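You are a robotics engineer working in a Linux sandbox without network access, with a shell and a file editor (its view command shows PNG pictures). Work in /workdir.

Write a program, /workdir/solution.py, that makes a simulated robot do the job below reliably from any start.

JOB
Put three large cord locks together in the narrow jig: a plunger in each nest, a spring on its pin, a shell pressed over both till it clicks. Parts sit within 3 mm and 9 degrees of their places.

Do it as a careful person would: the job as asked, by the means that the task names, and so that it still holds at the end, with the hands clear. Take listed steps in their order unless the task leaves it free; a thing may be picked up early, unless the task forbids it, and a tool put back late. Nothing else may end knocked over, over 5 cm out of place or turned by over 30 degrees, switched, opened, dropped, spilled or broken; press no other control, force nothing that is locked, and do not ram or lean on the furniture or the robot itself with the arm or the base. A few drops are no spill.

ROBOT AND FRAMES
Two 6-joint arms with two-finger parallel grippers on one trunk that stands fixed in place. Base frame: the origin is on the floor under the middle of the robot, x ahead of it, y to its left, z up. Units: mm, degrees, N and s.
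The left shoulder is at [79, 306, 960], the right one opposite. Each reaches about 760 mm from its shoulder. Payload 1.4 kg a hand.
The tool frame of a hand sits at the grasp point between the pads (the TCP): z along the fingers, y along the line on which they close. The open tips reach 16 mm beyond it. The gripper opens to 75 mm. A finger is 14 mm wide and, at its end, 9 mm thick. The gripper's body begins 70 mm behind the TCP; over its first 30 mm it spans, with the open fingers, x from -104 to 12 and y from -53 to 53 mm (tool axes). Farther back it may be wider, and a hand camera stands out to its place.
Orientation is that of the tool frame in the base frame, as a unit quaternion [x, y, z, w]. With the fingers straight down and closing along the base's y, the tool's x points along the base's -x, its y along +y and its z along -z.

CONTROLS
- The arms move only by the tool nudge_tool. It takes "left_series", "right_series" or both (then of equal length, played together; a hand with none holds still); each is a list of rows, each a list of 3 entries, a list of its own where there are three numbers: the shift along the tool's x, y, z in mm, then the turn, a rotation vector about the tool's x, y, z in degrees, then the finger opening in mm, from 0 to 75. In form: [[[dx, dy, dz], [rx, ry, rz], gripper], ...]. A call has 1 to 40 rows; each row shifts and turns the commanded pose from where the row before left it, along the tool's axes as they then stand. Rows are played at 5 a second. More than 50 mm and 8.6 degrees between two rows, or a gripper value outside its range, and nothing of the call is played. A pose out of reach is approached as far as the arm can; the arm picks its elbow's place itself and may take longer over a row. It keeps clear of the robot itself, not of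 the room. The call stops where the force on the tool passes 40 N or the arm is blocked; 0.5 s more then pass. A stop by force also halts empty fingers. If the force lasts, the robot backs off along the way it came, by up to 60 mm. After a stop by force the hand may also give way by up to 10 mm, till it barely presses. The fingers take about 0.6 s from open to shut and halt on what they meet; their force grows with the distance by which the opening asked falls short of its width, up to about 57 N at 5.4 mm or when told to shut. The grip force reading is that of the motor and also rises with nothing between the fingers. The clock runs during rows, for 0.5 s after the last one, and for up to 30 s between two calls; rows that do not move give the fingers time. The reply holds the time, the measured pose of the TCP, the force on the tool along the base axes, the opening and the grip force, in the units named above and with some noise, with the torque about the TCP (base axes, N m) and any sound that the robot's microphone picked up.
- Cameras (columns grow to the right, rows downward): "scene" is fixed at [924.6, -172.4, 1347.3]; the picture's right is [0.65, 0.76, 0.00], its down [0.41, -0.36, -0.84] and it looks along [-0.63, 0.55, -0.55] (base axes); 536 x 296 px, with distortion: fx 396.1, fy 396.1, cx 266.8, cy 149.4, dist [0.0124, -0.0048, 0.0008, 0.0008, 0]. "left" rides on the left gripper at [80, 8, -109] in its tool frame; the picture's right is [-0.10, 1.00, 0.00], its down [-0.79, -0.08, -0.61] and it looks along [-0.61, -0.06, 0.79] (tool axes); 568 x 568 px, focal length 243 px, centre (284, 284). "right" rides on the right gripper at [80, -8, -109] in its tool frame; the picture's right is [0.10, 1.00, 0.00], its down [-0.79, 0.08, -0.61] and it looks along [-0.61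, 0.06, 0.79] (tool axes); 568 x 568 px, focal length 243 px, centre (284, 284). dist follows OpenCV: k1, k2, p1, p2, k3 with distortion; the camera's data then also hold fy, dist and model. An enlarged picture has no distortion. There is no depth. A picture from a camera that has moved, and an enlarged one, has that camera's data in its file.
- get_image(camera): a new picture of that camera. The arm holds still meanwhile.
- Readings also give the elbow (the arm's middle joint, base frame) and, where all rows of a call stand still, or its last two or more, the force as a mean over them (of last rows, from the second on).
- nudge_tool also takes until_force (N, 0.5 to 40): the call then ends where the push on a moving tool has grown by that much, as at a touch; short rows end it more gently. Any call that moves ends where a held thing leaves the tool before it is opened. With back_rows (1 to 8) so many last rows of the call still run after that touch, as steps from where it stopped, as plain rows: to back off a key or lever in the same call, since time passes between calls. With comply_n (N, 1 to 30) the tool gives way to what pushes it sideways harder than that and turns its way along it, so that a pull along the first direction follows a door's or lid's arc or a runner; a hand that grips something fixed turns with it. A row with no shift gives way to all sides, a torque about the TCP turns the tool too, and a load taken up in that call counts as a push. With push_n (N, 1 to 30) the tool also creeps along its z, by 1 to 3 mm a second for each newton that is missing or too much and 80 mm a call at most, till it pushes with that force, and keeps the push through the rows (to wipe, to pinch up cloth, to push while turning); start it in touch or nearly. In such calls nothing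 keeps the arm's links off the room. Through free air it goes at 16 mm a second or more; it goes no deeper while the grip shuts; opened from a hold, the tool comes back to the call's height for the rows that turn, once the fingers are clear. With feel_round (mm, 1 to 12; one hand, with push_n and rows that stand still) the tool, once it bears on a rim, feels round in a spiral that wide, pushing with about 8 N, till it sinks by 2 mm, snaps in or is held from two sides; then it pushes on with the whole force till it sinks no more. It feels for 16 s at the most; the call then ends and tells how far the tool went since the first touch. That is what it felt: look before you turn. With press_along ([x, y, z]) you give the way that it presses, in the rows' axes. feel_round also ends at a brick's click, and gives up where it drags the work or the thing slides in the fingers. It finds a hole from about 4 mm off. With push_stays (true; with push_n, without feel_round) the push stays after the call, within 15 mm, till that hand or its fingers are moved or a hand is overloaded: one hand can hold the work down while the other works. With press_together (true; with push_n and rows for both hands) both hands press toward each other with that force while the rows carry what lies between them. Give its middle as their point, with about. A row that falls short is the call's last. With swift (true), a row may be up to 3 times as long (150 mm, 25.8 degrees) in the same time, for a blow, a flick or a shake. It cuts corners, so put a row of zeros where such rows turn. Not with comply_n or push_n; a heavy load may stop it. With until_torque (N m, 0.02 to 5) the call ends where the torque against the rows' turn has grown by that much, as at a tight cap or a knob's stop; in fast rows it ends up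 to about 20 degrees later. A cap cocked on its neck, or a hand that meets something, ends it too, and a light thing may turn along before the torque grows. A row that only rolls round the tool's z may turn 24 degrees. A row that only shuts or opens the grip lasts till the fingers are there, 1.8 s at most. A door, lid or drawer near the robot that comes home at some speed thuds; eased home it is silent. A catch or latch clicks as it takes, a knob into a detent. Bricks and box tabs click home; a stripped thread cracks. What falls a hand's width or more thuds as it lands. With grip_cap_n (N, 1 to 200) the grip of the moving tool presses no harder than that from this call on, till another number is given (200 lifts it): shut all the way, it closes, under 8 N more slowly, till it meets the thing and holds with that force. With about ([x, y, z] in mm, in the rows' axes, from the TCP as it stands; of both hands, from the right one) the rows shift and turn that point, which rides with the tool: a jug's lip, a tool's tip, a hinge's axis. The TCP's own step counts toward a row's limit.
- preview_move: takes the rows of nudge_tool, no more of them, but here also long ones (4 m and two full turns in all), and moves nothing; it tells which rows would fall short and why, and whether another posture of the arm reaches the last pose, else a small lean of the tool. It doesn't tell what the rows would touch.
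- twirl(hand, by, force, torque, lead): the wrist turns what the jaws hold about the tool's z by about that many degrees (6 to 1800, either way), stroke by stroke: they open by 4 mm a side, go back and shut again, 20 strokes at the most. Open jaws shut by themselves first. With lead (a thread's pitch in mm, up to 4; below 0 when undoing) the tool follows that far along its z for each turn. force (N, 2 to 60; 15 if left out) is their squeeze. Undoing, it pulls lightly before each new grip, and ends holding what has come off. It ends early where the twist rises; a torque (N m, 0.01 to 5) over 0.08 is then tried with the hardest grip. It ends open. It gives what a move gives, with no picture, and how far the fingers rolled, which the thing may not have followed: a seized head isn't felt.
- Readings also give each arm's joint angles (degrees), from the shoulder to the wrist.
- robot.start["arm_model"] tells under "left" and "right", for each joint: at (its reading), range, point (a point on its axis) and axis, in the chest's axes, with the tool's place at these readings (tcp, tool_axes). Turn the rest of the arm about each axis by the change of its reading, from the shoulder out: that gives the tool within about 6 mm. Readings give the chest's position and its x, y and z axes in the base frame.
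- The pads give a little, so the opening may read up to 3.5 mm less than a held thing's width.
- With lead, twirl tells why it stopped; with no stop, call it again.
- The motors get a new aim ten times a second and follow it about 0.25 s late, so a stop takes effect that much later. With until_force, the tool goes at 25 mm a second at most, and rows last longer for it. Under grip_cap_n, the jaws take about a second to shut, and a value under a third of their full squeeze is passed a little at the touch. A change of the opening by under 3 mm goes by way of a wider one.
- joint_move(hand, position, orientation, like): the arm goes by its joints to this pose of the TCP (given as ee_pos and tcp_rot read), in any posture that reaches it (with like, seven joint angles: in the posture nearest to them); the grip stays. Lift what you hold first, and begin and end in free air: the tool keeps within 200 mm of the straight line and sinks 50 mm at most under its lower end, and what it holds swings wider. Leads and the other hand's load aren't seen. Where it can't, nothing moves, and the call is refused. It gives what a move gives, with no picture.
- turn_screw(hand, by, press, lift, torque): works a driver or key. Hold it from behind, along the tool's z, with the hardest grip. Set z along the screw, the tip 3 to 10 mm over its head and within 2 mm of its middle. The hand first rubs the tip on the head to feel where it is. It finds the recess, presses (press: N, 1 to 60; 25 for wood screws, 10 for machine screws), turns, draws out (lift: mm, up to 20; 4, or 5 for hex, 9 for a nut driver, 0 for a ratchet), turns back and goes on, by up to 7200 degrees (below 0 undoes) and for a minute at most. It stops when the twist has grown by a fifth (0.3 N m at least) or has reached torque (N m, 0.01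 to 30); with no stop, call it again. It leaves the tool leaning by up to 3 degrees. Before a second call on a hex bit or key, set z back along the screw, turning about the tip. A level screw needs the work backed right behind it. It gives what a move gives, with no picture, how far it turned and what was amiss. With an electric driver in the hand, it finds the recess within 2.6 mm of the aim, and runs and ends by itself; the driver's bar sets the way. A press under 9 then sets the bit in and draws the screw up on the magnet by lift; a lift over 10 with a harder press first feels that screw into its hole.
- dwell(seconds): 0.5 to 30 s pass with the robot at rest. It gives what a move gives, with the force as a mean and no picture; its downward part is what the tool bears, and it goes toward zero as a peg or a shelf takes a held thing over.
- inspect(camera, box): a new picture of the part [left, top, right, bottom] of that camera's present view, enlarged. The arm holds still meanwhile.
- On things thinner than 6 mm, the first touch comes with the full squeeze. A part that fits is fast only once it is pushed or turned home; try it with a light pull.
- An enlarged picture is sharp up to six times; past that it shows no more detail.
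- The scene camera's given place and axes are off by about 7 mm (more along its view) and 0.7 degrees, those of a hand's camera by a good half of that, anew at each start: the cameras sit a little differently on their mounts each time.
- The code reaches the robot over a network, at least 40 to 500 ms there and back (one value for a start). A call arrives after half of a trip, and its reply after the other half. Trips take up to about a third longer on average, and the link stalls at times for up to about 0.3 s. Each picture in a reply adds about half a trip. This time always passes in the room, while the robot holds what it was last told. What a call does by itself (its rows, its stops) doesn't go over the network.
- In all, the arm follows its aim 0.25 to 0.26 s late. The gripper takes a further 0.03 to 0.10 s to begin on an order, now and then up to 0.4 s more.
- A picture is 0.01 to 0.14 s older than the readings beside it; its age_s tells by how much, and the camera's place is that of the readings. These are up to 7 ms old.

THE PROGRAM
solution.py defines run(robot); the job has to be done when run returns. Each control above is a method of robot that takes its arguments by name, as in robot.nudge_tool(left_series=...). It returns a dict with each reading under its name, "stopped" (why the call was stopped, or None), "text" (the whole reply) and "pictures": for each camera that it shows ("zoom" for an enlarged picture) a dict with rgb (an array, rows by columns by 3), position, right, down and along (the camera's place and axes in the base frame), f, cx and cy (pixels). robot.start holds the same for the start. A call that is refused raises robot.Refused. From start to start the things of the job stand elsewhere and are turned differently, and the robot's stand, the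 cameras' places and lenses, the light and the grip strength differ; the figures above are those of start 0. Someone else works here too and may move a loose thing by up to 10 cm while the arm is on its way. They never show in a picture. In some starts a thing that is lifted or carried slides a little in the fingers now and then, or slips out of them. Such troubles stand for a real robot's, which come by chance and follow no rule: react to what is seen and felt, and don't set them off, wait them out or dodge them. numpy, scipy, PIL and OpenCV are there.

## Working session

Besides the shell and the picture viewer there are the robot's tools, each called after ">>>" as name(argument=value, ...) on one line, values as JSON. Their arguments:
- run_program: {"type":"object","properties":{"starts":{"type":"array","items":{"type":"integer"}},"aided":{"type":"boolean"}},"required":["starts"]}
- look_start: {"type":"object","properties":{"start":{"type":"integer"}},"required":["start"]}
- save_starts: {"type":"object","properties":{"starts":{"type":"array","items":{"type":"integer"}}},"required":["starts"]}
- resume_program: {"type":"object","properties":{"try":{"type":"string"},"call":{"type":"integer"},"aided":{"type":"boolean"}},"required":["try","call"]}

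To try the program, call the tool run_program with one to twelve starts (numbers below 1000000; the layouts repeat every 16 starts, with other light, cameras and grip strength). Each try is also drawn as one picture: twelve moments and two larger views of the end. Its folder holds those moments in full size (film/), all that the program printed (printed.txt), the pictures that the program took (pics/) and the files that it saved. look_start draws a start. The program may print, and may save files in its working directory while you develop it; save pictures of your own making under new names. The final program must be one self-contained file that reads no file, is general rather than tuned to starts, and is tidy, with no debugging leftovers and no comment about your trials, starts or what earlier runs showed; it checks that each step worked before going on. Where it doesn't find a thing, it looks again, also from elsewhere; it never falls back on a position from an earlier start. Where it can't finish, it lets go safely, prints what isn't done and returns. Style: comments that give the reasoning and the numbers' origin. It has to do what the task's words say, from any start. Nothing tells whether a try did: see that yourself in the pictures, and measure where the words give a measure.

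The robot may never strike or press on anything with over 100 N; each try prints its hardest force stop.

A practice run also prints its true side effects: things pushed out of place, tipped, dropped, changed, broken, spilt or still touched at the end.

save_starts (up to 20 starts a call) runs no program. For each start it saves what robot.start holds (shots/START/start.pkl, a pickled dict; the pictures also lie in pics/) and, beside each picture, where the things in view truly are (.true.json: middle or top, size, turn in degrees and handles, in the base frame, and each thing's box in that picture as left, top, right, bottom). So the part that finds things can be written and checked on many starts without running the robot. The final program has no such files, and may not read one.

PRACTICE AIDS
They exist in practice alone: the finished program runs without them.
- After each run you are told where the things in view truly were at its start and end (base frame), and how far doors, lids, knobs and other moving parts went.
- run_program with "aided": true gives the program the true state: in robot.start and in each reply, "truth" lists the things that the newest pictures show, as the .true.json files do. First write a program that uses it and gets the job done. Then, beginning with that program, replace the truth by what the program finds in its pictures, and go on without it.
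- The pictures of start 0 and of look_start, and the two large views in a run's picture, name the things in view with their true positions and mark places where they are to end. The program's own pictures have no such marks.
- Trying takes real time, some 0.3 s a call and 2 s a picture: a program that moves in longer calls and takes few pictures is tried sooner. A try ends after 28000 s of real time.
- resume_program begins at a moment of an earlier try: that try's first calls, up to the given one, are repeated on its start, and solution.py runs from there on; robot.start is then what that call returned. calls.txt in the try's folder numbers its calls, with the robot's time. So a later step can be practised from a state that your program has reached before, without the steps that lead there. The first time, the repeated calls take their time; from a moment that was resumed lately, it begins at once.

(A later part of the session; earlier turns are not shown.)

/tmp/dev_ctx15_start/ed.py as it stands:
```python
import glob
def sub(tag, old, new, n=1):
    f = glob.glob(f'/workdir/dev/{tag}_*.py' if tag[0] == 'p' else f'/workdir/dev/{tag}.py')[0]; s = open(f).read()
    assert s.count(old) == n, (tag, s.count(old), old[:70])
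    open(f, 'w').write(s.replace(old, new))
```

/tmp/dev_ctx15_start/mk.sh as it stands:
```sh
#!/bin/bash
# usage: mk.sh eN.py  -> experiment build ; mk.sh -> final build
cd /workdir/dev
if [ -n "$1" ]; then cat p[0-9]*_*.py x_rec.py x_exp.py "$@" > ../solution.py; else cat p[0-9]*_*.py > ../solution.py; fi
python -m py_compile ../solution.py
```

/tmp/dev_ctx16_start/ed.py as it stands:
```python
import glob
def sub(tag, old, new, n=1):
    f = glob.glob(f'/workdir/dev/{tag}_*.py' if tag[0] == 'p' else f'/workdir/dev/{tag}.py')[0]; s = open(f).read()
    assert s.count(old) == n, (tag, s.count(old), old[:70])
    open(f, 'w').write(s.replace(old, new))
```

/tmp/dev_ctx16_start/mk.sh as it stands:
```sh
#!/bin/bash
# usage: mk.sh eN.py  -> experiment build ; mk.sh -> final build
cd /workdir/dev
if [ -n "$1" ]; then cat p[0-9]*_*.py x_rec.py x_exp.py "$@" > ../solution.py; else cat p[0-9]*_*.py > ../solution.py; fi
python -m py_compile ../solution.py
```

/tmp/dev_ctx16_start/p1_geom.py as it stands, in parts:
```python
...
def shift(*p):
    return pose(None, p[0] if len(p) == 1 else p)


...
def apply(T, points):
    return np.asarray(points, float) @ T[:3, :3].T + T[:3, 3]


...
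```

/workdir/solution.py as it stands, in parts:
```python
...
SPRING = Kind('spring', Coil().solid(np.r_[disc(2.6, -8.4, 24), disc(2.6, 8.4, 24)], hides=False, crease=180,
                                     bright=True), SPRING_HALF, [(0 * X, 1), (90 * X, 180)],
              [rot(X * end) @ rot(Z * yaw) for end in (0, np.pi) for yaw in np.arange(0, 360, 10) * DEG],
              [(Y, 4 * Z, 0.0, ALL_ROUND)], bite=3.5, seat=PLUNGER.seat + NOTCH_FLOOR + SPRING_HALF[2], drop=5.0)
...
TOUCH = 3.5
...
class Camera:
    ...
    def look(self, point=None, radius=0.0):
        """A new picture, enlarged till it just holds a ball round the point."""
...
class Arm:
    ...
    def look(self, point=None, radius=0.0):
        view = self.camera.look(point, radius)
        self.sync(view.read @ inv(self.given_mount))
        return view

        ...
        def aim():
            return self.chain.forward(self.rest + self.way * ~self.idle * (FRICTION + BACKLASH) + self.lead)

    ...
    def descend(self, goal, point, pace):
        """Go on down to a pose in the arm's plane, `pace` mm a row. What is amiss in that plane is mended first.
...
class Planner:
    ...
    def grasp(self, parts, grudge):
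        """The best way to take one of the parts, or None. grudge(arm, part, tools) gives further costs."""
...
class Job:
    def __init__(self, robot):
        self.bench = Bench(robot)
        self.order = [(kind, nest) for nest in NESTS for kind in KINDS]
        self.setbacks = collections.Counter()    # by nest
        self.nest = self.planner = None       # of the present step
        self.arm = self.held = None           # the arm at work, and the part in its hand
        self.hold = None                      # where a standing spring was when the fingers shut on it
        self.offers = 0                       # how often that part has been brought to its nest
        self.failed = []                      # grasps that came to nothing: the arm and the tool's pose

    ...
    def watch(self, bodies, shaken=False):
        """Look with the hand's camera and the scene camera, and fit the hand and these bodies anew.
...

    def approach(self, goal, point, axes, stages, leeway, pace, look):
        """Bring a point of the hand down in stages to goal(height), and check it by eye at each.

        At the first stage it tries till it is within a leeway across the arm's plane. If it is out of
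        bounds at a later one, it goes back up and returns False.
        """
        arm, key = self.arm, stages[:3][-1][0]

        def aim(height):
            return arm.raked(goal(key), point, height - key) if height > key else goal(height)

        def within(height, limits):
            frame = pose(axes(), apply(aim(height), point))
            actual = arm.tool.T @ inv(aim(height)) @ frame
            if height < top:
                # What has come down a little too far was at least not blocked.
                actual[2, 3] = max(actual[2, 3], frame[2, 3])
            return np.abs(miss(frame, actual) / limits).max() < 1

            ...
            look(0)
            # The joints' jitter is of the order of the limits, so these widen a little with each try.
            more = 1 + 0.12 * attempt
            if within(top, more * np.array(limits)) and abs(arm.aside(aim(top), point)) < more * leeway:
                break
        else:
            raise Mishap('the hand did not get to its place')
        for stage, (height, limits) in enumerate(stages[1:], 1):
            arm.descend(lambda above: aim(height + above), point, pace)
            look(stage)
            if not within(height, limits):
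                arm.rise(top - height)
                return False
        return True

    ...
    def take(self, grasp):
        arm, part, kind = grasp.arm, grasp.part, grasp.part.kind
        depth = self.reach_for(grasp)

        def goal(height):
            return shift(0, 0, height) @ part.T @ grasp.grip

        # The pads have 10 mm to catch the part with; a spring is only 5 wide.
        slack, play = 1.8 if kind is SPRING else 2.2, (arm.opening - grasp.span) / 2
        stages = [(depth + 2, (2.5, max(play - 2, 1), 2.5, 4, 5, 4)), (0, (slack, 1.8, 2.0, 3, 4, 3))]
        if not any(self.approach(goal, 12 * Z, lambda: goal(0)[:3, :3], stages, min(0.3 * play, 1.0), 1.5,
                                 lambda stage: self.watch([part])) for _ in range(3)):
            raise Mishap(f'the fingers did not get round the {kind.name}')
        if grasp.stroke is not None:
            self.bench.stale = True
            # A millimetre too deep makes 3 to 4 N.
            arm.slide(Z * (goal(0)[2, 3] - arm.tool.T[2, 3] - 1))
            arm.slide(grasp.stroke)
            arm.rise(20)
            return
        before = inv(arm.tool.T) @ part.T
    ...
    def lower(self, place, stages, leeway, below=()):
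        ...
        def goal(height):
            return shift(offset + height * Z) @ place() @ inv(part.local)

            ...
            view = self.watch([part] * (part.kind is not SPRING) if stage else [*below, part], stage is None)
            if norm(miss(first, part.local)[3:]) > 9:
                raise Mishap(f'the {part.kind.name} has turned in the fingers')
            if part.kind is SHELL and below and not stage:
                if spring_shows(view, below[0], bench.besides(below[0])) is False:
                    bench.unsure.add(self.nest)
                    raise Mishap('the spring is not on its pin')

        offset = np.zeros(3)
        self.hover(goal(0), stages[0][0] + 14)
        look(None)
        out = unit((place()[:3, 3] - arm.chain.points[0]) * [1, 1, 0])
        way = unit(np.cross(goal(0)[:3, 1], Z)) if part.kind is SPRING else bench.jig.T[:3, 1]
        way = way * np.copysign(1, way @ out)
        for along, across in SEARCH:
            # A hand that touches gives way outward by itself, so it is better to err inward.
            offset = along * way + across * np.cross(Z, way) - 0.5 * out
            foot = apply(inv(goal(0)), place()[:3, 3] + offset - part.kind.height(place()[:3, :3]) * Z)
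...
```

View /workdir/runs/040_start101/film.png

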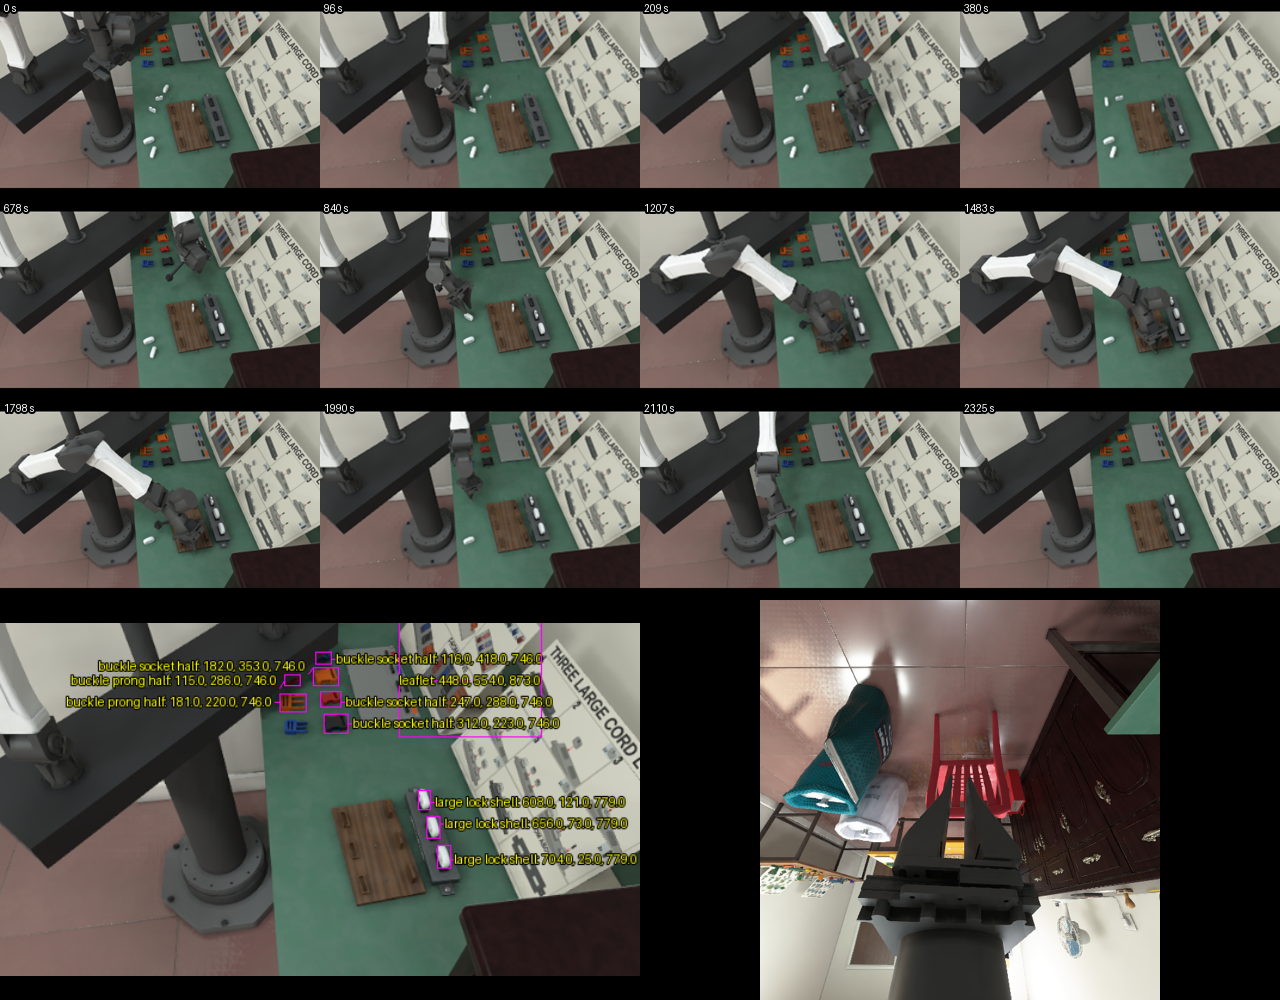

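```bash
cd /workdir/dev; awk '/FETCH spring 0 t=1112/,/FETCH spring 0 t=1860/' /workdir/runs/040_start101/log.txt | grep -v "^    obs" | sed 's/  */ /g' | cut -c1-130 | head -150
```

```text
FETCH spring 0 t=1112 call 469
 grasp right cost 57.9 (seat 0.1) [ 133.5 -102.8 2.6] axis [ 0.8 -0. -0.6] tilt 51 rough False stroke [ 7.39 -27.01 0. ] cpu 12
 fix 472 right 0.93
 confirm 476 spring [ 132.8 -102.9 2.2] up [ 0. 1. -0.] doubt 0.0 nest None home False moved [-0.5 0.5 -0.4]
 grasp right cost 58.7 (seat 0.1) [ 132.8 -102.9 2.2] axis [ 0.8 -0. -0.6] tilt 51 rough False stroke [ 7.39 -27.01 0. ] cpu 2
 at 3.9 miss [-1.1 1.5 -0.8 -0.6 -0.5 0.3] side 1.3 F3 n1 
 at 3.9 miss [ 0.1 1.2 -0.6 -0.9 -0.1 -0. ] side 1.3 F2 n4 
 at 3.9 miss [-0.6 1. 0.2 -0. -0.1 -0.2] side 0.6 F3 n2 
 at 3.9 miss [-0.4 0.5 -0.2 -0.2 0.1 -0.5] side 0.4 F3 n4 
 at 3.9 miss [-0.2 0.5 0.1 -0.3 0.1 -0.6] side 0.4 F4 n7 
 at 3.9 miss [ 0.6 -0.6 -0.3 -0.3 0.2 -0.6] side -0.2 F3 n8 
 at 0.0 miss [-1.9 0.7 0.5 -0.5 -0.4 -0.4] side -0.1 F3 n1 
 BLOCKED
 at 3.9 miss [ 0.1 0.5 0.1 -0.4 0. -0.8] side 0.4 F2 n2 
 at 3.9 miss [ 0.3 0.5 -0.7 -0.5 0.1 -0.2] side 0.8 F3 n1 
 at 3.9 miss [-0.2 -0.3 0.7 -0.3 0.1 -0.1] side -0.6 F3 n2 
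 at 3.9 miss [-0.3 0.4 -0.9 -0.4 0.3 -0.3] side 0.6 F1 n4 
 at 3.9 miss [ 0.2 0. -0.5 -0.4 0.3 -0.3] side 0.3 F2 n8 
 at 3.9 miss [-1.1 -0.6 -0.4 -0.4 0.3 -0.2] side -0.7 F3 n8 
 at 3.9 miss [-0.4 0.1 0.2 -0.6 0. -0.1] side -0.1 F2 n1 
 at 0.0 miss [-1.5 0.4 0.3 -0.7 0. -0.1] side -0.2 F3 n1 
 slide 562 [-0. -0. -2.] [-0.8 -0.5 3.6] None
 slide 563 [ 7.4 -27. 0. ] [10.2 3.8 -4.7] None
review t=1355
 note 580 cpu 13 unsure set()
 gone spring [ 133.3 -104.2 2.2] up [ 0. 1. -0.] doubt 0.0 nest None home False
 found spring [ 134.6 -107.7 2.6] up [0. 1. 0.] doubt 0.0 nest None home False
FETCH spring 0 t=1362 call 580
 grasp right cost 34.8 (seat 0.1) [ 134.6 -107.7 2.6] axis [1. 0. 0.] tilt 45 rough True stroke None cpu 12
 fix 582 right 0.96
 confirm 586 spring [ 133.9 -107.9 2.4] up [ 0. 1. -0.] doubt 0.0 nest None home False moved [-0.7 0.4 -0.2]
 grasp right cost 35.5 (seat 0.1) [ 133.9 -107.9 2.4] axis [1. 0. 0.] tilt 45 rough True stroke None cpu 2
 at 8.5 miss [-3.5 0.7 0.2 -0.9 -0.4 0.1] side -1.7 F3 n1 
 at 8.5 miss [-0.9 1.3 -0. -0.7 0.3 -0.8] side 0.3 F2 n2 
 at 8.5 miss [ 0.4 0.8 0.5 -0.9 0.2 0. ] side 0.5 F2 n1 
 at 0.0 miss [-2.7 1.5 -1.7 -0.9 -0. 0.1] side 0.2 F4 n1 
 BLOCKED
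 at 8.5 miss [-0.6 0.4 0.4 -0.5 0.3 -0.1] side -0.3 F2 n1 
 at 0.0 miss [-2.4 1.6 -1.2 -0.5 0.1 0.2] side 0.1 F2 n1 
 BLOCKED
 at 8.5 miss [-0.8 0.5 -0.8 -0.5 0.2 0.2] side 0.2 F3 n1 
 at 0.0 miss [-2.7 2.2 -0.2 -0.6 -0.1 0.5] side -0.0 F4 n1 
 BLOCKED
Setback: the fingers did not get round the spring
FETCH spring 0 t=1468 call 615
 grasp right cost 42.6 (seat 0.1) [ 133.7 -107.9 2.1] axis [ 1. 0. -0.] tilt 45 rough True stroke None cpu 10
 fix 617 right 0.96
 confirm 621 spring [ 133.8 -107.8 2.5] up [-0. 1. -0.] doubt 0.0 nest None home False moved [ 0.1 -0. 0.3]
 grasp right cost 41.8 (seat 0.1) [ 133.8 -107.8 2.5] axis [ 1. 0. -0.] tilt 45 rough True stroke None cpu 2
 at 8.5 miss [-2.6 1.8 -0.8 -0.3 -0.2 0.4] side 0.1 F2 n2 
 at 8.5 miss [-0.6 0.2 -0.3 -0.4 -0.1 -0. ] side -0.1 F2 n2 
 at 0.0 miss [-2.6 1.3 -1. -0.3 -0.2 0.2] side -0.2 F2 n1 
 BLOCKED
 at 8.5 miss [-0.5 0.5 -0.2 -0.2 -0.2 -0. ] side 0.1 F2 n1 
 at 0.0 miss [-2.5 2.1 -0.3 -0.3 -0.4 0.3] side -0.0 F3 n1 
 BLOCKED
 at 8.5 miss [-0.6 -0.1 0.2 0. 0.1 -0. ] side -0.5 F2 n1 
 at 0.0 miss [-2.3 1. -0.6 -0.2 -0.4 0.3] side -0.4 F4 n1 
 BLOCKED
Setback: the fingers did not get round the spring
FETCH spring 0 t=1542 call 648
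 grasp right cost 48.3 (seat 0.1) [ 133.8 -108.9 2.2] axis [ 1. 0. -0.] tilt 45 rough True stroke None cpu 12
 fix 650 right 0.95
 confirm 654 spring [ 134.6 -109.2 2.6] up [0. 1. 0.] doubt 0.0 nest None home False moved [ 0.4 -0.8 0.4]
 grasp right cost 47.0 (seat 0.1) [ 134.6 -109.2 2.6] axis [1. 0. 0.] tilt 45 rough True stroke None cpu 2
 fix 656 right 0.96
 at 8.5 miss [-1.8 1.5 -0.7 0.4 -0.5 0.9] side 0.3 F0 n1 
 at 8.5 miss [-1. 0.9 0.3 -0.2 -0. 0.1] side -0.1 F1 n1 
 at 0.0 miss [-2.2 1.5 -0.2 -0.4 -0.3 0.2] side -0.2 F3 n1 
 BLOCKED
 at 8.5 miss [ 1.6 0.6 -0.3 0.2 0.2 -0.3] side 1.5 F3 n1 
 at 8.5 miss [-0.3 -0.2 0.8 0.2 -0.1 -0.1] side -0.7 F2 n2 
 at 0.0 miss [-2.2 1.3 0.2 -0.1 -0.4 0.1] side -0.5 F3 n1 
 BLOCKED
 at 8.5 miss [-0.5 0.4 1.3 -0. -0.6 0.2] side -0.6 F3 n1 
 at 0.0 miss [-2.2 1. -0.2 0. -0.5 0.1] side -0.5 F3 n1 
 BLOCKED
Setback: the fingers did not get round the spring
FETCH spring 0 t=1626 call 685
 grasp right cost 53.9 (seat 0.1) [ 133.9 -109.3 2.2] axis [ 1. 0. -0.] tilt 45 rough True stroke None cpu 12
 fix 687 right 0.97
 confirm 691 spring [ 134. -109. 2.5] up [-0. 1. -0.] doubt 0.0 nest None home False moved [0.2 0.2 0.3]
 grasp right cost 53.7 (seat 0.1) [ 134. -109. 2.5] axis [ 1. -0. 0.] tilt 48 rough True stroke None cpu 2
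 fix 693 right 0.92
 at 7.2 miss [-1.5 1.7 -1.7 -0.6 -0.4 -0.3] side 1.5 F2 n1 
 at 7.2 miss [ 0.6 1.3 -0.4 -0.6 0.3 -0.7] side 1.4 F3 n2 
 at 7.2 miss [ 0.2 0.7 0.1 -0.8 0.2 -0.8] side 0.6 F3 n2 
 at 0.0 miss [-1.8 1.8 -0.9 -1. 0.1 -0.8] side 1.0 F3 n1 
 BLOCKED
 at 7.2 miss [ 0.6 0.5 -0.5 -0.3 -0.2 -0.1] side 0.9 F1 n1 
Setback: the spring is not where it should be
FETCH spring 0 t=1698 call 715
 grasp right cost 59.4 (seat 0.1) [ 134.2 -109.3 2.3] axis [ 1. 0. -0.] tilt 45 rough True stroke None cpu 11
 fix 717 right 0.96
 confirm 721 spring [ 134.4 -112.6 2.6] up [-0. 1. -0.] doubt 0.0 nest None home False moved [-2.2 -2.4 0.3]
 grasp right cost 58.5 (seat 0.1) [ 134.4 -112.6 2.6] axis [ 1. -0. -0.] tilt 48 rough True stroke None cpu 2
 fix 723 right 0.93
 at 7.2 miss [-1. 0.1 0.2 0.1 -0.6 -0.2] side -0.4 F2 n2 
 at 0.0 miss [-3.3 1. -0.3 0.1 -0.7 -0.1] side -0.2 F3 n1 
 BLOCKED
 at 7.2 miss [ 2.3 0. 0.1 0.3 0.1 -0.9] side 0.8 F3 n1 
 at 0.0 miss [-3.7 2.2 -0.5 -0.2 -0.8 -0.5] side 0.6 F4 n1 
 BLOCKED
 at 7.2 miss [ 1.1 1.7 -0.5 0.1 0. -0.8] side 2.1 F2 n1 
 at 7.2 miss [ 0.4 1. -0.2 0.1 0.1 -0.9] side 1.1 F2 n1 
 at 7.2 miss [ 1.3 -0.8 -0.2 -0. 0.1 -0.8] side -0.1 F2 n1 
 at 0.0 miss [-2.2 1.2 -0.1 -0.3 -0.2 -0.7] side 0.2 F4 n1 
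 BLOCKED
Setback: the fingers did not get round the spring
FETCH spring 0 t=1779 call 752
 grasp right cost 64.1 (seat 0.1) [ 134.5 -113. 2.4] axis [ 0.8 -0. -0.6] tilt 52 rough False stroke [27.92 -2.16 0. ] cpu 14
 fix 754 right 0.96
 confirm 758 spring [ 133.8 -112.7 2.5] up [ 0. 1. -0.] doubt 0.0 nest None home False moved [-0.3 0.8 0.1]
 grasp right cost 64.6 (seat 0.1) [ 133.8 -112.7 2.5] axis [ 1. -0. -0.] tilt 48 rough True stroke None cpu 3
 fix 760 right 0.94
 at 7.2 miss [-2.5 0.9 -2.6 0. -0.3 0.6] side 0.9 F3 n1 
 at 7.2 miss [-0.9 -0.1 -0. 0.5 -0. 0.6] side -0.5 F3 n2 
 at 0.0 miss [-1.6 -0.1 -0.4 0.2 -0.5 0.9] side -0.5 F4 n1 
 grip 771 0 3.6 
 target t=1834 final False [ -35. -259. 2.6] up [0. 1. 0.] tilt 48 cpu 0
 fix 776 right 0.98
 at 5.0 miss [-0.2 -0.6 2. 0.8 -0.7 0.2] side 0.2 F2 n1 
 at 5.0 miss [ 0.1 0.5 0.9 0.5 -1.5 0.1] side -0.1 F2 n1 
 slide 785 [-0. -0. -5.4] [-3. -2. 2.9] None
 grip 786 12.6 12.8 
 confirm 791 spring [ -36.7 -259.9 2.7] up [-0. 1. -0.] doubt 0.0 nest None home False moved [-0.6 1.2 0.1]
FETCH spring 0 t=1860 call 791
```

```bash
cd /workdir/dev; cat p90_plan.py; (OMP_NUM_THREADS=1 timeout 900 python dump.py 040_start101 660 > /tmp/dump.txt 2>&1 &)
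```

```text
# ----------------------------------------------------------------------------
# Choosing grasps.
# ----------------------------------------------------------------------------
PLAY = 3.0                                    # between each open finger and the part, as a rule
REGRASP = 4.0                                 # the cost of setting a part down on the way
DRAG = 28.0                                   # the soft arm lags by up to 8 mm of this
BARE_HAND = hand_shape(10)


@functools.cache
def grasps(kind):
    """All the clean ways to hold a kind: the tool's poses in the part's frame, the widths, and costs."""
    found, thin = [], X if kind is SPRING else Y
    for axis, aim, cost, turns in kind.grips:
        for turn in turns * DEG:
            along = rot(axis * turn) @ (X if axis[2] else Z)
            R = np.c_[np.cross(axis, along), axis, along]
            width = 2 * kind.half @ np.abs(axis)
            found.append((pose(R, aim - along * (FINGER_TIP - kind.bite)), width, cost))
            # A part that lies flat is taken with a corner of the pads, which just touches the table.
            down = thin * np.sign(along @ thin)
            if along @ down > 0.5 and abs(axis @ thin) < 0.5:
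                corner = np.array([np.clip(40 * R[:, 0] @ down, -5.5, 5.5), 0, FINGER_TIP])
                lowest = max(down @ R @ [x, 0, z] for z, *sides, _ in FINGER_BULK[-2:] for x in sides)
                depth = min(kind.half @ np.abs(thin) - 0.1, 5.0)
                origin = aim - R @ (corner * [0.5, 0, 1] - 0.8 * depth * Z)
                found.append((pose(R, origin + down * (depth - lowest - origin @ down)), width, cost + 0.6))
    return tuple(np.array(column) for column in zip(*found))


def ramp(value, free, worst, cost, give=0.0):
    """No cost at `free`, growing to `cost` at `worst`, and not allowed beyond, but for a share `give`."""
    share = np.maximum((value - free) / (worst - free), 0)
    return np.where(share > 1 + give, np.inf, cost * share ** 2)


def tool_costs(arm, tools, widths, space, eye, give=0.0, play=PLAY, shut=np.inf):
    """What it costs an arm to work with its tool at each of these poses, which lie close together.

    The fingers open by `play` from their widths, and may close as far as `shut`.
    """
    costs = ramp(np.abs(tools[:, 2, 1]), 0.12, 0.6, 20) + ramp(tools[:, 2, 2], -0.75, -0.3, 3.5, give)
    point = (tools @ [0, 0, FINGER_TIP, 1]).mean(0)[:3]
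    # A typical posture tells how the readings will be off there.
    out = unit((point - arm.chain.points[0]) * [1, 1, 0])
    typical = arm.chain.inverse(pose(np.c_[-out, np.cross(Z, out), -Z] @ rot(-0.4 * Y), point))[0]
    offset = arm.error.predict(typical, arm.travel + 100)[0]
    live = np.nonzero(costs < np.inf)[0]
    for rise in (40, 0):
        read = tools[live]
        read[:, :3, :3] = rot(-offset[3:]) @ read[:, :3, :3]
        read[:, :3, 3] += rise * Z - offset[:3]
        q, room = arm.chain.inverse(read)
        # With the elbow bent by less than 30 degrees the force reading runs wild.
        costs[live] += ramp(room / DEG, 15, 3, 1.5, give) + ramp(q[:, 2] / DEG, 50, 30, 1.5, give)
        keep = costs[live] < np.inf
        live, q = live[keep], q[keep]
    if len(live):
        tools, widths = tools[live], np.broadcast_to(widths, len(costs))[live]
        extra = ramp(space.links(arm.chain, q), 30, 5, 3, give)
        for width in np.unique(widths):
            inner = min(width, shut)
            floor, rest = space.hand(tools[widths == width], hand_balls(inner, play + (width - inner) / 2))
            extra[widths == width] += ramp(floor, 1.5, -0.4, 0.7, 4 * give) + ramp(rest, 7, 0.5, 4, give)
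        # The hand's camera sees best from 55 degrees off the plumb line. The scene camera should
        # see the fingertips too, and from another side.
        sight = tools[:, :3, :3] @ unit([80, 0, -125])
        toward = unit(eye - point)
        extra += ((np.arccos(sight[:, 2]) / DEG - 52) / 35) ** 2 + 6 * np.maximum(sight @ toward - 0.75, 0)
        eyes = ((eye - tools[:, :3, 3])[:, None] @ tools[:, :3, :3])[:, 0]
        bones = arm.chain.skeleton(q)[:, 1:] - point
        bones = np.concatenate([bones, (bones[:, 1:] + bones[:, :-1]) / 2], 1)
        extra += 2.0 * (BARE_HAND.hides(eyes, np.array([0, 0, FINGER_TIP + 4]), 1.0)
                        | (np.linalg.norm(np.cross(bones, toward), axis=2).min(1) < 60))
        costs[live] += extra
    return costs


def grasp_costs(arm, kind, T, space, eye, give=0.0):
    """For each clean grasp of a part at T: what it costs this arm, and the best tool pose for it."""
    keys, widths, plain = grasps(kind)
    twins = T @ kind.twins
    if kind is SPRING:
        # It is never held by its lower end.
        twins = twins[twins[:, 2, 2] > -0.5]
    tools = twins[:, None] @ keys
    costs = tool_costs(arm, tools.reshape(-1, 4, 4), np.tile(widths, len(twins)), space, eye, give)
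    costs = costs.reshape(len(twins), -1) + plain
    return costs.min(0), tools[costs.argmin(0), np.arange(len(keys))]


def pinches(part, random, count=4000):
    """Rough ways to take a part that lies too awkwardly for a clean one: clean grasps, askew at random.

    The closing pads square the part up, or at least hold it well enough to bring it into the open.
    Returns the tool's poses, the widths to clear, the clean grasps' poses and numbers, and costs.
    """
    kind = part.kind
    keys, widths, plain = grasps(kind)
    clean = (part.T @ kind.twins)[:, None] @ keys
    twin, key = np.nonzero((np.abs(clean[..., 2, 1]) < 0.15) & (clean[..., 2, 2] < -0.3))
    chosen = random.integers(len(key), size=count)
    clean, key, reach = clean[twin, key][chosen], key[chosen], max(0.5 * kind.half[0], 4.5)
    lean, yaw, slide, lift = random.uniform(-1, 1, (4, count)) * [[0.55], [0.8], [reach], [3]]
    lean *= random.random(count) < 0.6
    level = unit(np.cross(clean[:, :3, 1], Z))
    R = (Rotation.from_rotvec(yaw[:, None] * Z) * Rotation.from_rotvec(lean[:, None] * level)).as_matrix()
    tools = clean.copy()
    tools[:, :3, :3] = R @ clean[:, :3, :3]
    tools[:, :3, 3] += ((clean - tools)[:, :3, 2] * (FINGER_TIP - 3) + slide[:, None] * level
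                        + np.maximum(lift, 0)[:, None] * Z)
    # Centre the fingers on the part, and see how much of it comes between the pads.
    corners = part.shape.corners
    bulk = np.concatenate([corners * [a, 1, b] if kind is not SPRING else corners * [1, 1, a * (2 * b - 1)]
                           for a in (0.2, 0.5, 0.75, 1) for b in (0.2, 0.6, 1)])
    bulk = apply(part.T, bulk[random.choice(len(bulk), 300)])
    local = (bulk - tools[:, None, :3, 3]) @ tools[:, :3, :3]
    low, high = local[..., 1].min(1), local[..., 1].max(1)
    tools[:, :3, 3] += tools[:, :3, 1] * ((low + high) / 2)[:, None]
    between = (np.abs(local[..., 0]) < 5) & (local[..., 2] < FINGER_TIP - 1)
    caught = np.where(between, local[..., 1], -99).max(1) - np.where(between, local[..., 1], 99).min(1)
    good = (caught > 0.9 * widths[key]) & (between.mean(1) > 0.04)
    # Pads that meet a broad side askew may not square it up. A standing spring is round.
    askew = lean ** 2 + yaw ** 2 * (kind is not SPRING or abs(part.T[2, 2]) < 0.5)
    costs = plain[key] + askew * (6 + widths[key] / 2) + 0.4 * np.maximum(lift, 0) + (slide / reach) ** 2
    return tools[good], np.ceil(high - low)[good], clean[good], key[good], costs[good]


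class Grasp:
    """How an arm is to take a part. `grip` is the tool's pose in the part's frame.

    The fingers must clear `span` by `play`. Shut, they stand `width` apart along `axis` of the part.
    """

    def __init__(self, cost, arm, part, tool, width, span=None, clean=None, play=PLAY):
        self.cost, self.arm, self.part, self.width, self.play = cost, arm, part, width, play
        self.grip, self.span = inv(part.T) @ tool, span or width
        self.axis = part.T[:3, :3].T @ (tool if clean is None else clean)[:3, 1]
        self.rough = clean is not None
        self.stroke = None                    # if set, the shut fingers only drag the part so far


class Planner:
    """Plans how to bring a part of a kind to a nest, if need be by way of free spots on the mat."""

    def __init__(self, bench, kind, nest, without=()):
        self.bench, self.kind, self.nest, self.eye = bench, kind, nest, bench.scene.node.T[:3, 3]
        for self.give in (0.0, 0.15, 0.3):
            self.last = self.costs(self.seat(), bench.space(without, nest), self.give)
            if self.last.min() < np.inf:
                break

    def blocker(self):
        """The loose part that stands in the hand's way to the nest, if there is one."""
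        loose = [p for p in self.bench.parts if p.nest is None]

        def cost(kept):
            return Planner(self.bench, self.kind, self.nest, [p for p in loose if p is not kept]).last.min()

        return max(loose, key=cost) if self.last.min() > cost(None) + 3 * REGRASP else None

    def seat(self):
        return shift(0, 0, self.kind.drop) @ self.bench.seat(self.kind, self.nest)

    def costs(self, T, space, give=0.0):
        return np.concatenate([grasp_costs(arm, self.kind, T, space, self.eye, give)[0] for arm in self.bench.arms])

    def detours(self):
        """The stops, what is left to do from each, and what is left to do once the part is held by each grasp."""
        space, stops, table = self.bench.space(), [], []
        for spot in self.bench.free_spots():
            for rest, span in self.kind.rests:
                for yaw in np.arange(0, span, 22.5 * DEG):
                    stops.append(pose(rot(Z * yaw) @ rest, spot + Z * self.kind.height(rest)))
                    table.append(self.costs(stops[-1], space) + (rest[2, 2] < 0.5))
        table, onward = np.array(table).reshape(-1, len(self.last)), self.last
        for _ in range(4):
            left = (table + onward).min(1) + REGRASP
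            onward = np.minimum(self.last, (table + left[:, None]).min(0, initial=np.inf))
        return stops, left, onward

    def grasp(self, parts, grudge):
        """The best way to take one of the parts, or None. grudge(arm, part, tools) gives further costs."""
        firsts = []
        for part in parts:
            space = self.bench.space(without=[part], nest=part.nest)
            for k, arm in enumerate(self.bench.arms):
                costs, tools = grasp_costs(arm, self.kind, part.T, space, self.eye)
                firsts.append((k, part, costs + part.doubt + grudge(arm, part, tools), tools))

        def best(onward):
            totals = np.array([costs + onward.reshape(2, -1)[k] for k, _, costs, _ in firsts])
            row, key = np.unravel_index(totals.argmin(), totals.shape)
            k, part, _, tools = firsts[row]
            return Grasp(totals[row, key], self.bench.arms[k], part, tools[key], grasps(self.kind)[1][key])

        found = best(self.last)
        if found.cost >= 2 * REGRASP + self.last.min():
            found = best(self.detours[2])
        if found.cost > 7 * REGRASP + self.last.min():
            found = min([found, *(g for part in parts for g in self.pinch(part, grudge))], key=lambda g: g.cost)
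        if found.cost > 15 * REGRASP + self.last.min():
            found = min([found, *(g for part in parts for g in self.drag(part, grudge))], key=lambda g: g.cost)
        return found if found.cost < np.inf else None

    def pinch(self, part, grudge):
        """Yields the best rough ways to take a part, out of some batches."""
        space, random = self.bench.space(without=[part]), np.random.default_rng(0)
        for _ in range(8):
            tools, spans, clean, keys, plain = pinches(part, random)
            for arm, onward in zip(self.bench.arms, self.detours[2].reshape(2, -1)):
                for play, cost in ((PLAY, 3 * REGRASP), (1.5, 4 * REGRASP)):
                    costs = (plain + cost + part.doubt + grudge(arm, part, tools) + onward[keys]
                             + tool_costs(arm, tools, spans, space, self.eye, 0.1, play, 2 * part.kind.half[1]))
                    k = costs.argmin()
                    yield Grasp(costs[k], arm, part, tools[k], grasps(part.kind)[1][keys[k]], spans[k], clean[k], play)

    def drag(self, part, grudge, count=4000):
        """Yields for each arm the best of some random ways to draw a part into the open, with shut fingertips on it."""
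        bench, random, tips = self.bench, np.random.default_rng(0), hand_balls(0)[0][0]
        space, top = bench.space(without=[part]), part.T[:3, 3] + Z * part.kind.height(part.T[:3, :3])
        for arm in bench.arms:
            yaw, tilt, aside, way = random.uniform([-1, 0, -6, 0], [1, 1, 6, 2 * np.pi], (count, 4)).T
            tools = np.tile(np.eye(4), (count, 1, 1))
            R = tools[:, :3, :3] = Rotation.from_euler(
                'ZY', np.c_[heading(top - arm.chain.points[0]) + yaw, np.pi - tilt]).as_matrix()
            contact = tips[(R[:, 2] @ tips.T).argmin(1)] * [1, 0, 1] + aside[:, None] * Y
            tools[:, :3, 3] = top - (R @ contact[..., None])[..., 0]
            strokes = DRAG * np.c_[np.cos(way), np.sin(way), 0 * way]
            costs = 12 * REGRASP + self.last.min() + part.doubt + grudge(arm, part, tools) + (aside / 4) ** 2
            for share in (0, 0.5, 1):
                moved = tools.copy()
                moved[:, :3, 3] += share * strokes
                costs += tool_costs(arm, moved, 0, space, self.eye, 0.1, 0.5)
            # It should end clear of all, and nearer to the arm.
            ends = part.T[:3, 3] + strokes
            costs += (ramp(space.gaps(ends)[:, 1:].min(1), 35, 8, 12) + np.where(bench.allowed(ends), 0, np.inf)
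                      + ramp(np.linalg.norm((ends - arm.chain.points[0])[:, :2], axis=1), 500, 700, 8))
            k = costs.argmin()
            grasp = Grasp(costs[k], arm, part, tools[k], 0, play=0.5)
            grasp.stroke = strokes[k]
            yield grasp

    def target(self, arm, part, seat_cost):
        """Where to put a part as it is now held: its pose there, and whether that is its place in the nest."""
        def best(T, space):
            twins = T @ part.kind.twins
            if part.kind is SPRING:
                # Its own ends are alike, but the fingers must be at the upper one.
                twins = twins[twins[:, 2, 2] * (inv(part.local) @ [0, 0, FINGER_TIP - 3, 1])[2] > -0.5]
            costs = tool_costs(arm, twins @ inv(part.local), round(arm.width + 1), space, self.eye, self.give + 0.2)
            return costs.min(), twins[costs.argmin()]

        cost, T = best(self.seat(), self.bench.space(nest=self.nest))
        found = cost + seat_cost, shift(0, 0, -self.kind.drop) @ T, True
        if found[0] >= 2 * REGRASP + self.last.min():
            space, (stops, left, _) = self.bench.space(), self.detours
            for stop, onward in zip(stops, np.minimum(left, 60)):
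                if onward < found[0] and space.gaps(stop[:3, 3])[1:].min() > 25:
                    cost, T = best(stop, space)
                    found = min(found, (cost + onward + (abs(T[2, 2]) < 0.5), T, False), key=lambda f: f[0])
        if found[0] == np.inf:
            raise Mishap(f'no place was found to put the {part.kind.name}')
        return found[1:]


def best_order(bench):
    """The leaflet's order, unless a finished lock would then stand in the hand's way."""
    eye = bench.scene.node.T[:3, 3]

    @functools.cache
    def cost(kind, nest, done):
        placed = [Part(k, bench.seat(k, n), None) for k, n in done]
        for part, (_, n) in zip(placed, done):
            part.nest = n
        space = bench.space(without=bench.parts, nest=nest, extra=placed)
        T = shift(0, 0, kind.drop) @ bench.seat(kind, nest)
        return min(40, *(grasp_costs(arm, kind, T, space, eye)[0].min() for arm in bench.arms))

    def total(order):
        return sum(cost(kind, nest, frozenset(order[:k])) for k, (kind, nest) in enumerate(order))

    leaflet = [(kind, 0) for kind in KINDS] + [(kind, nest) for kind in KINDS for nest in (1, 2)]
    # Near the end of its reach the hand cannot lean any other way, so the farthest nest must come first.
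    hardest, far = max((cost(SHELL, nest, frozenset()), nest) for nest in (0, 2))
    far_first = [(kind, nest) for nest in (far, 1, 2 - far) for kind in KINDS]
    return far_first if hardest > 5 or total(far_first) < total(leaflet) - 2 else leaflet
```

```bash
cd /workdir/dev; pkill -f dump.py; sed -n '/    def follow/,$p' p6_arm.py; grep -h -B1 "BLOCKED" /workdir/runs/03[4-9]*/log.txt | grep "at 0.0" | sed 's/  */ /g'
```

```text
    def follow(self, path, touch=False, push=None):
        """Go through joint angles, one a row. With `touch` the hand may come to bear on something.

        A joint that turns back has its friction and backlash taken up at once, so that all start together.
        A sideways joint that is not needed is aimed at the middle of them, where the aim's jitter
        does not move it. With `push`, one number a row, the aims lead further by what makes the tool
        push straight down so hard.
        """
        def aim():
            return self.chain.forward(self.rest + self.way * ~self.idle * (FRICTION + BACKLASH) + self.lead)

        last, rows, first, farthest = aim(), [], self.rest, self.rest
        self.idle = SIDEWAYS & (np.abs(np.array(path) - first).max(0) < 0.02 * DEG)
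        for k, q in enumerate(path):
            self.way = np.where((farthest - q) * self.way > 0.03 * DEG, -self.way, self.way)
            farthest = np.where((q - farthest) * self.way > 0, q, farthest)
            self.rest = q
            self.lead = 0 if push is None else -push[k] * self.chain.jacobian(q)[2] / STIFFNESS
            step = gap(aim(), last)
            pieces = int(max(norm(step[:3]) / 48, norm(step[3:]) / (8.4 * DEG))) + 1
            for _ in range(pieces):
                new = nudged(last, step / pieces)
                row, last = inv(last) @ new, new
                rows.append([row[:3, 3].tolist(), (rotvec(row[:3, :3]) / DEG).tolist(), self.opening])
        rows.append([[0, 0, 0], [0, 0, 0], self.opening])
        for k in range(0, len(rows), 40):
            reply = self.robot.nudge_tool(**{self.hand + '_series': rows[k:k + 40]})
            self.sounds.append(str(reply.get('heard')))
            self.width, self.force = reply[self.hand + '_width'], np.array(reply[self.hand + '_ft_force'])
            self.load = max(self.force[2] - self.friction, 0) * touch
            self.body.shape = hand_shape(self.width)
            self.sync(read_pose(reply, self.hand))
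            if reply['stopped']:
                # After a stop the command is the reading.
                self.rest, self.lead, self.doubt = self.q - self.way * ~self.idle * FRICTION, 0, 9.0
                raise Mishap(f"the {self.hand} arm was stopped: {reply['stopped']}")
        far = norm(self.chain.jacobian(self.q)[:3] @ (self.rest - first))
        if far > 0.01 and push is None and not self.bent:
            # The arm stops at random within 0.5 mm of where the command holds it: average that out.
            self.doubt += 0.2 ** 2 + (0.03 * far) ** 2
            gain = self.doubt / (self.doubt + 0.5 ** 2)
            self.rest = self.rest + (self.q - self.rest) * [gain * (not self.idle[0]), gain, gain, gain, 1, 1]
            self.doubt *= 1 - gain

    def line(self, start, end, pace):
        """Joint angles that take the tool straight from one set to another, `pace` mm a row."""
        a, b = self.chain.forward(start), self.chain.forward(end)
        step = gap(b, a)
        # This is for fine work: nothing checks the way for obstacles.
        if norm(step[:2]) > 40 or norm(step[3:]) > 25 * DEG:
            raise Mishap(f'the {self.hand} hand is too far from where it should be')
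        count = int(max(norm(step[:3]) / pace, norm(step[3:]) / (6 * DEG))) + 1
        return list(self.chain.inverse(np.array([nudged(a, step * (k + 1) / count) for k in range(count)]))[0])

    def raked(self, tool, point, height):
        """The pose from which the hand comes down by a height to `tool`. `point`, in the tool's frame, goes straight."""
        axis = self.chain.jacobian(self.chain.inverse(tool)[0])[3:, 1]
        return shift(0, 0, height) @ screw(axis, apply(tool, point), -RAKE * height) @ tool

    def spare(self, q, point, kept):
        """Joint angles that put a point of the hand where q does, as far as they can without the joints `kept`."""
        target = apply(self.chain.forward(q), point)
        first = q = np.where(kept, self.rest, q)
        ways = np.array([[1, 0, 0, 0, 0, 0], [0, 1, 0, -1, 0, 0], [0, 0, 1, -1, 0, 0]]).T[:, int(kept[0]):]
        for _ in range(2):
            T, J = self.chain.forward(q), self.chain.jacobian(q)
            moves = (J[:3] - skew(T[:3, :3] @ point) @ J[3:]) @ ways
            q = q + ways @ np.linalg.lstsq(moves, target - apply(T, point), rcond=None)[0]
        if np.abs(q - first).max() > 8 * DEG:
            raise Mishap(f'the {self.hand} hand is turned too far from how it should be')
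        return q

    def aside(self, goal, point):
        """How far a point of the hand is from its goal across the arm's plane, which a descent does not mend."""
        return (apply(self.tool.T, point) - apply(goal, point)) @ self.chain.jacobian(self.q)[3:, 1]

    def land(self, goal, point, leeway):
        """Come down on a pose in free air, always in the same way, till the readings are within a leeway."""
        for attempt in range(8):
            q = self.joints(goal)
            # The last two joints are too sticky for small turns.
            q = self.spare(q, point, (np.arange(6) > 3) & (np.abs(q - self.rest) < 0.9 * DEG))
            tool = self.chain.forward(q)
            path = self.chain.inverse(np.array([self.raked(tool, point, h) for h in (8, 8, 8, 5.4, 2.7, 0)]))[0]
            path -= np.outer([1, 1, 0.5, 0, 0, 0], RUN_UP)
            self.follow([*self.line(self.rest, path[0], 8), *path[1:], *SETTLE * [path[-1]]])
            self.friction += 0.5 * (self.force[2] - self.friction)
            if (abs(self.aside(goal, point)) < leeway * (1 + 0.1 * attempt)
                    and norm(apply(self.tool.T, point) - apply(goal, point)) < 1 + leeway):
                return

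    def descend(self, goal, point, pace):
        """Go on down to a pose in the arm's plane, `pace` mm a row. What is amiss in that plane is mended first.

        The joints lag unequally: at 2.5 mm a row the tool bows outward by a millimetre or two.
        """
        q = self.spare(self.joints(goal(0)), point, SIDEWAYS)
        height = (apply(self.chain.forward(self.rest), point) - apply(self.chain.forward(q), point))[2]
        heights = np.linspace(max(height - 1, 0), 0, int(abs(height) / pace) + 1)
        path = [self.spare(self.joints(goal(h)), point, SIDEWAYS) for h in heights]
        self.follow([*SETTLE * path[:1], *path, *SETTLE * path[-1:]], True)

    def rise(self, height):
        """Straight up, as far as the arm reaches."""
        steps = np.linspace(0, height, int(height / 4) + 2)[1:]
        path, room = self.chain.inverse(np.array([shift(0, 0, s) @ self.chain.forward(self.rest) for s in steps]))
        self.follow([self.rest, *path[np.cumprod(room > 0) > 0]])

    def slide(self, way, pace=2.0):
        """Move straight and slowly by a shift, maybe against something."""
        end = self.chain.inverse(shift(way) @ self.chain.forward(self.rest))[0]
        self.follow(self.line(self.rest, end, pace), True)

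    def bear_down(self, start, end):
        """Change the downward push from one force to another, by up to 3 N a row, and hold it briefly."""
        push = np.r_[np.linspace(start, end, int(abs(end - start) / 3) + 2)[1:], end]
        self.follow([self.rest] * len(push), True, push)

    @property
    def empty(self):
        """Fingers that hold something stay at least 2 mm wider than they are asked to."""
        return self.width < self.opening + 0.8

    def grip(self, opening):
        self.opening = float(np.clip(opening, 0, 75))
        self.follow([self.rest] * 3, True)


 at 0.0 miss [-3.1 0.9 -2.1 -0.5 -0.2 -0.2] side 0.2 F3 n1 
 at 0.0 miss [-3.2 1.5 -1.1 -0.6 -0.2 -0.2] side 0.1 F4 n1 
 at 0.0 miss [-3. 1.6 -2.2 -0.6 -0.3 -0.1] side 0.8 F4 n1 
 at 0.0 miss [-2.3 -0.8 0.8 -0.2 -0.5 -0.3] side 0.2 F3 n1 
 at 0.0 miss [-0.9 1.9 -0.5 -0.2 0.6 0. ] side -0.8 F2 n1 
 at 0.0 miss [-4. -0.7 -3.9 0.2 -1. -0.1] side -0.4 F11 n1 
 at 0.0 miss [-5.3 -0.6 -3.8 -0.1 -1.4 0. ] side -0.2 F12 n1 
 at 0.0 miss [-3.5 -0.6 -4. 0. -0.4 0.1] side -0.4 F10 n1 
 at 0.0 miss [-3.1 -0.3 0.3 -0.5 -0.5 -1. ] side 0.6 F2 n1 
 at 0.0 miss [-3.2 -0.6 -3.2 -0.3 -0.6 -0.2] side -0.4 F9 n1 
 at 0.0 miss [-4. 0.1 -3.6 -0.9 -0.9 -0.1] side 0.4 F8 n1 
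 at 0.0 miss [-3.9 -0.4 -3.5 0. -0.9 -0.4] side -0.2 F10 n1 
 at 0.0 miss [-3.4 -0.5 -3.6 -0.5 -1.2 -0.1] side -0.3 F9 n1 
 at 0.0 miss [-0.9 -0.7 -3.5 -0.7 -0.2 0.1] side -0.9 F8 n1 
 at 0.0 miss [-3.5 -0.6 -3.5 -0.7 -0.8 -0. ] side -0.4 F8 n1 
 at 0.0 miss [ 0.4 -1.9 -0.5 0.2 -0.1 0.1] side -0.2 F1 n1 
 at 0.0 miss [-0.7 1.8 -0.1 -0.3 -0.3 -0.3] side -0.2 F2 n1 
 at 0.0 miss [ 0.3 2.7 0.6 -0.2 -0.7 -0.2] side 0.6 F2 n1 
 at 0.0 miss [-0.9 2.7 -0.2 0.1 -0.1 -0.7] side 2.8 F3 n1 
 at 0.0 miss [-0.4 3.1 -0.2 -0.1 -0.2 -0.7] side 3.0 F2 n1 
 at 0.0 miss [-0.7 3.2 -0.4 -0.8 -0.1 -0.2] side 3.3 F2 n1 
 at 0.0 miss [-1. 3.4 -0.4 0.1 0.2 -0.3] side 3.5 F2 n1 
 at 0.0 miss [-0.9 3.8 0.5 -0.9 0.4 0.3] side 3.9 F2 n1 
 at 0.0 miss [-1.1 3.3 0.1 -0.6 -0. 0.5] side 3.4 F2 n1 
 at 0.0 miss [-4.2 2.6 -4.2 -0.7 -1.1 0.1] side -0.5 F5 n1 
 at 0.0 miss [-3.2 2.4 -0.9 -0.1 -0.6 -0.1] side -0.4 F4 n1 
 at 0.0 miss [-2.7 1.2 -0.4 -0.1 -0.7 0.4] side -1.0 F5 n1 
 at 0.0 miss [-2.2 -0.1 0.1 0.1 0.4 0.5] side -0.7 F3 n1 
 at 0.0 miss [ 2.1 0.3 -5.3 -1. 1.2 -0.9] side -0.5 F10 n1 
 at 0.0 miss [ 3.3 -1.7 -4.9 -0. 1.3 -0.8] side -0.3 F9 n1 
 at 0.0 miss [ 3. -1.7 -5.2 -0.8 1.7 0.4] side -0.7 F9 n1 
 at 0.0 miss [-1. -2.8 -0.7 0.3 -0. 0.1] side 0.4 F1 n1 
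 at 0.0 miss [-2. -2.8 -0.6 0.3 -0.1 -0. ] side 1.3 F1 n1 
```

```bash
cd /workdir/dev; cat > /tmp/edit1.py <<'EOF'
from ed import sub
sub('p92', '''    def approach(self, goal, point, axes, stages, leeway, pace, look):
        """Bring a point of the hand down in stages to goal(height), and check it by eye at each.

        At the first stage it tries till it is within a leeway across the arm's plane. If it is out of
        bounds at a later one, it goes back up and returns False.
        """
''', '''    def approach(self, goal, point, axes, stages, leeway, pace, look):
        """Bring a point of the hand down in stages to goal(height), and check it by eye at each.

        At the first stage it tries till it is within a leeway across the arm's plane. If it is out of
        bounds at a later one, it goes back up and returns False.
        """
''')
sub('p92', '''            arm.descend(lambda above: aim(height + above), point, pace)
            look(stage)
            if not within(height, limits):
''', '''            arm.descend(lambda above: shift(self.shortfall) @ aim(height + above), point, pace)
            look(stage)
            if not within(height, limits):
                if not self.held and arm.load < TOUCH:
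                    # Near the end of its reach the hand falls short in the same way each time.
                    way = apply(aim(height), point) - apply(arm.tool.T, point)
                    self.shortfall = self.shortfall + np.clip(0.6 * way, -1.3, 1.3)
''')
sub('p92', '''        self.failed = []  ''', '''        self.shortfall = np.zeros(3)          # how far beyond its goal the next descent is aimed
        self.failed = []  ''')
sub('p92', '''        slack, play = 1.8 if kind is SPRING else 2.2, (arm.opening - grasp.span) / 2
        stages = [(depth + 2, (2.5, max(play - 2, 1), 2.5, 4, 5, 4)), (0, (slack, 1.8, 2.0, 3, 4, 3))]
        if not any(self.approach(goal, 12 * Z, lambda: goal(0)[:3, :3], stages, min(0.3 * play, 1.0), 1.5,
                                 lambda stage: self.watch([part])) for _ in range(3)):
            raise''', '''        slack, play = 1.8 if kind is SPRING else 2.2, (arm.opening - grasp.span) / 2
        above, self.shortfall = (depth + 2, (2.5, max(play - 2, 1), 2.5, 4, 5, 4)), np.zeros(3)
        if not any(self.approach(goal, 12 * Z, lambda: goal(0)[:3, :3], [above, (0, (slack + more, 1.8 + more, 2, 3, 4, 3))],
                                 min(0.3 * play, 1.0), 1.5, lambda stage: self.watch([part])) for more in (0, 0.2, 0.4)):
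            raise''')
sub('p92', '''        offset = np.zeros(3)
        self.hover''', '''        offset = self.shortfall = np.zeros(3)
        self.hover''')
EOF
PYTHONPATH=. python /tmp/edit1.py; grep -n "def shift" -A5 p1_geom.py; grep -n "^TOUCH" p*.py; ./mk.sh; cd ..; wc -l solution.py; awk 'length>120 {print FILENAME": "FNR": "length}' solution.py; grep -n -i "start [0-9]\|trial\|debug\|earlier run\|TODO\|open(" solution.py; python -m pyflakes solution.py 2>/dev/null; head -40 solution.py
```

```text
44:def shift(*p):
45-    return pose(None, p[0] if len(p) == 1 else p)
46-
47-
48-def inv(T):
49-    return pose(T[:3, :3].T, -T[:3, :3].T @ T[:3, 3])
p6_arm.py:26:TOUCH = 3.5
2742 solution.py
solution.py: 1136: 121
solution.py: 1270: 121
solution.py: 2430: 121
solution.py: 2517: 125
solution.py: 2518: 121
1506:            for trial in [part, part.turned(Y * np.pi)] if kind is SHELL else [part]:
1507:                shares, lengths = zip(*(judge(v, trial, others) for v in views))
1509:                evidence = sum(lengths) - 6 * (trial.T[2, 2] < 0.5)
1511:                    best, most, trial.doubt = trial, evidence, 12 * max(0.9 - shares[0], 0)
1568:        trial = Part(kind, screw(frame[:3, 1], T[:3, 3], turn * DEG) @ T, cov)
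1569:        for probe in (kind.shape.probe(v, trial, others, 2, 6.0) for v in views):
1576:        trial = Part(kind, shift(move) @ screw(frame[:3, 1], T[:3, 3], turn * DEG) @ T, cov)
1577:        fit([(v, trial) for v in views], others, (4, 2, 1), 4.0)
1578:        shares, lengths = zip(*(judge(v, trial, others) for v in views))
1580:            best, most = (next((s for s in shares if s is not None), 0.0), trial.T), sum(lengths)
2182:            trial, near = Part(part.kind, part.T, spread(1, 2)), view.frozen().crop(part.T[:3, 3], 30)
2184:            fit([(near, trial)], others, (3, 2, 1), 3.0)
2185:            share = judge(near, trial, others)[0]
import collections
import copy
import functools

import cv2
import numpy as np
from scipy.linalg import block_diag
from scipy.spatial import ConvexHull
from scipy.spatial.transform import Rotation

# ----------------------------------------------------------------------------
# Geometry. Poses are 4 x 4 matrices, lengths mm, angles radians unless named deg.
# ----------------------------------------------------------------------------
X, Y, Z = np.eye(3)
DEG = np.pi / 180


def norm(v):
    return float(np.linalg.norm(v))


def unit(v):
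    v = np.asarray(v, float)
    return v / np.maximum(np.linalg.norm(v, axis=-1, keepdims=True), 1e-12)


def rot(v):
    """Rotation matrix of a rotation vector."""
    return cv2.Rodrigues(np.array(v, float))[0]


def rotvec(R):
    return Rotation.from_matrix(R).as_rotvec()


def pose(R=None, p=(0, 0, 0)):
    T = np.eye(4)
    if R is not None:
        T[:3, :3] = R
    T[:3, 3] = p
```

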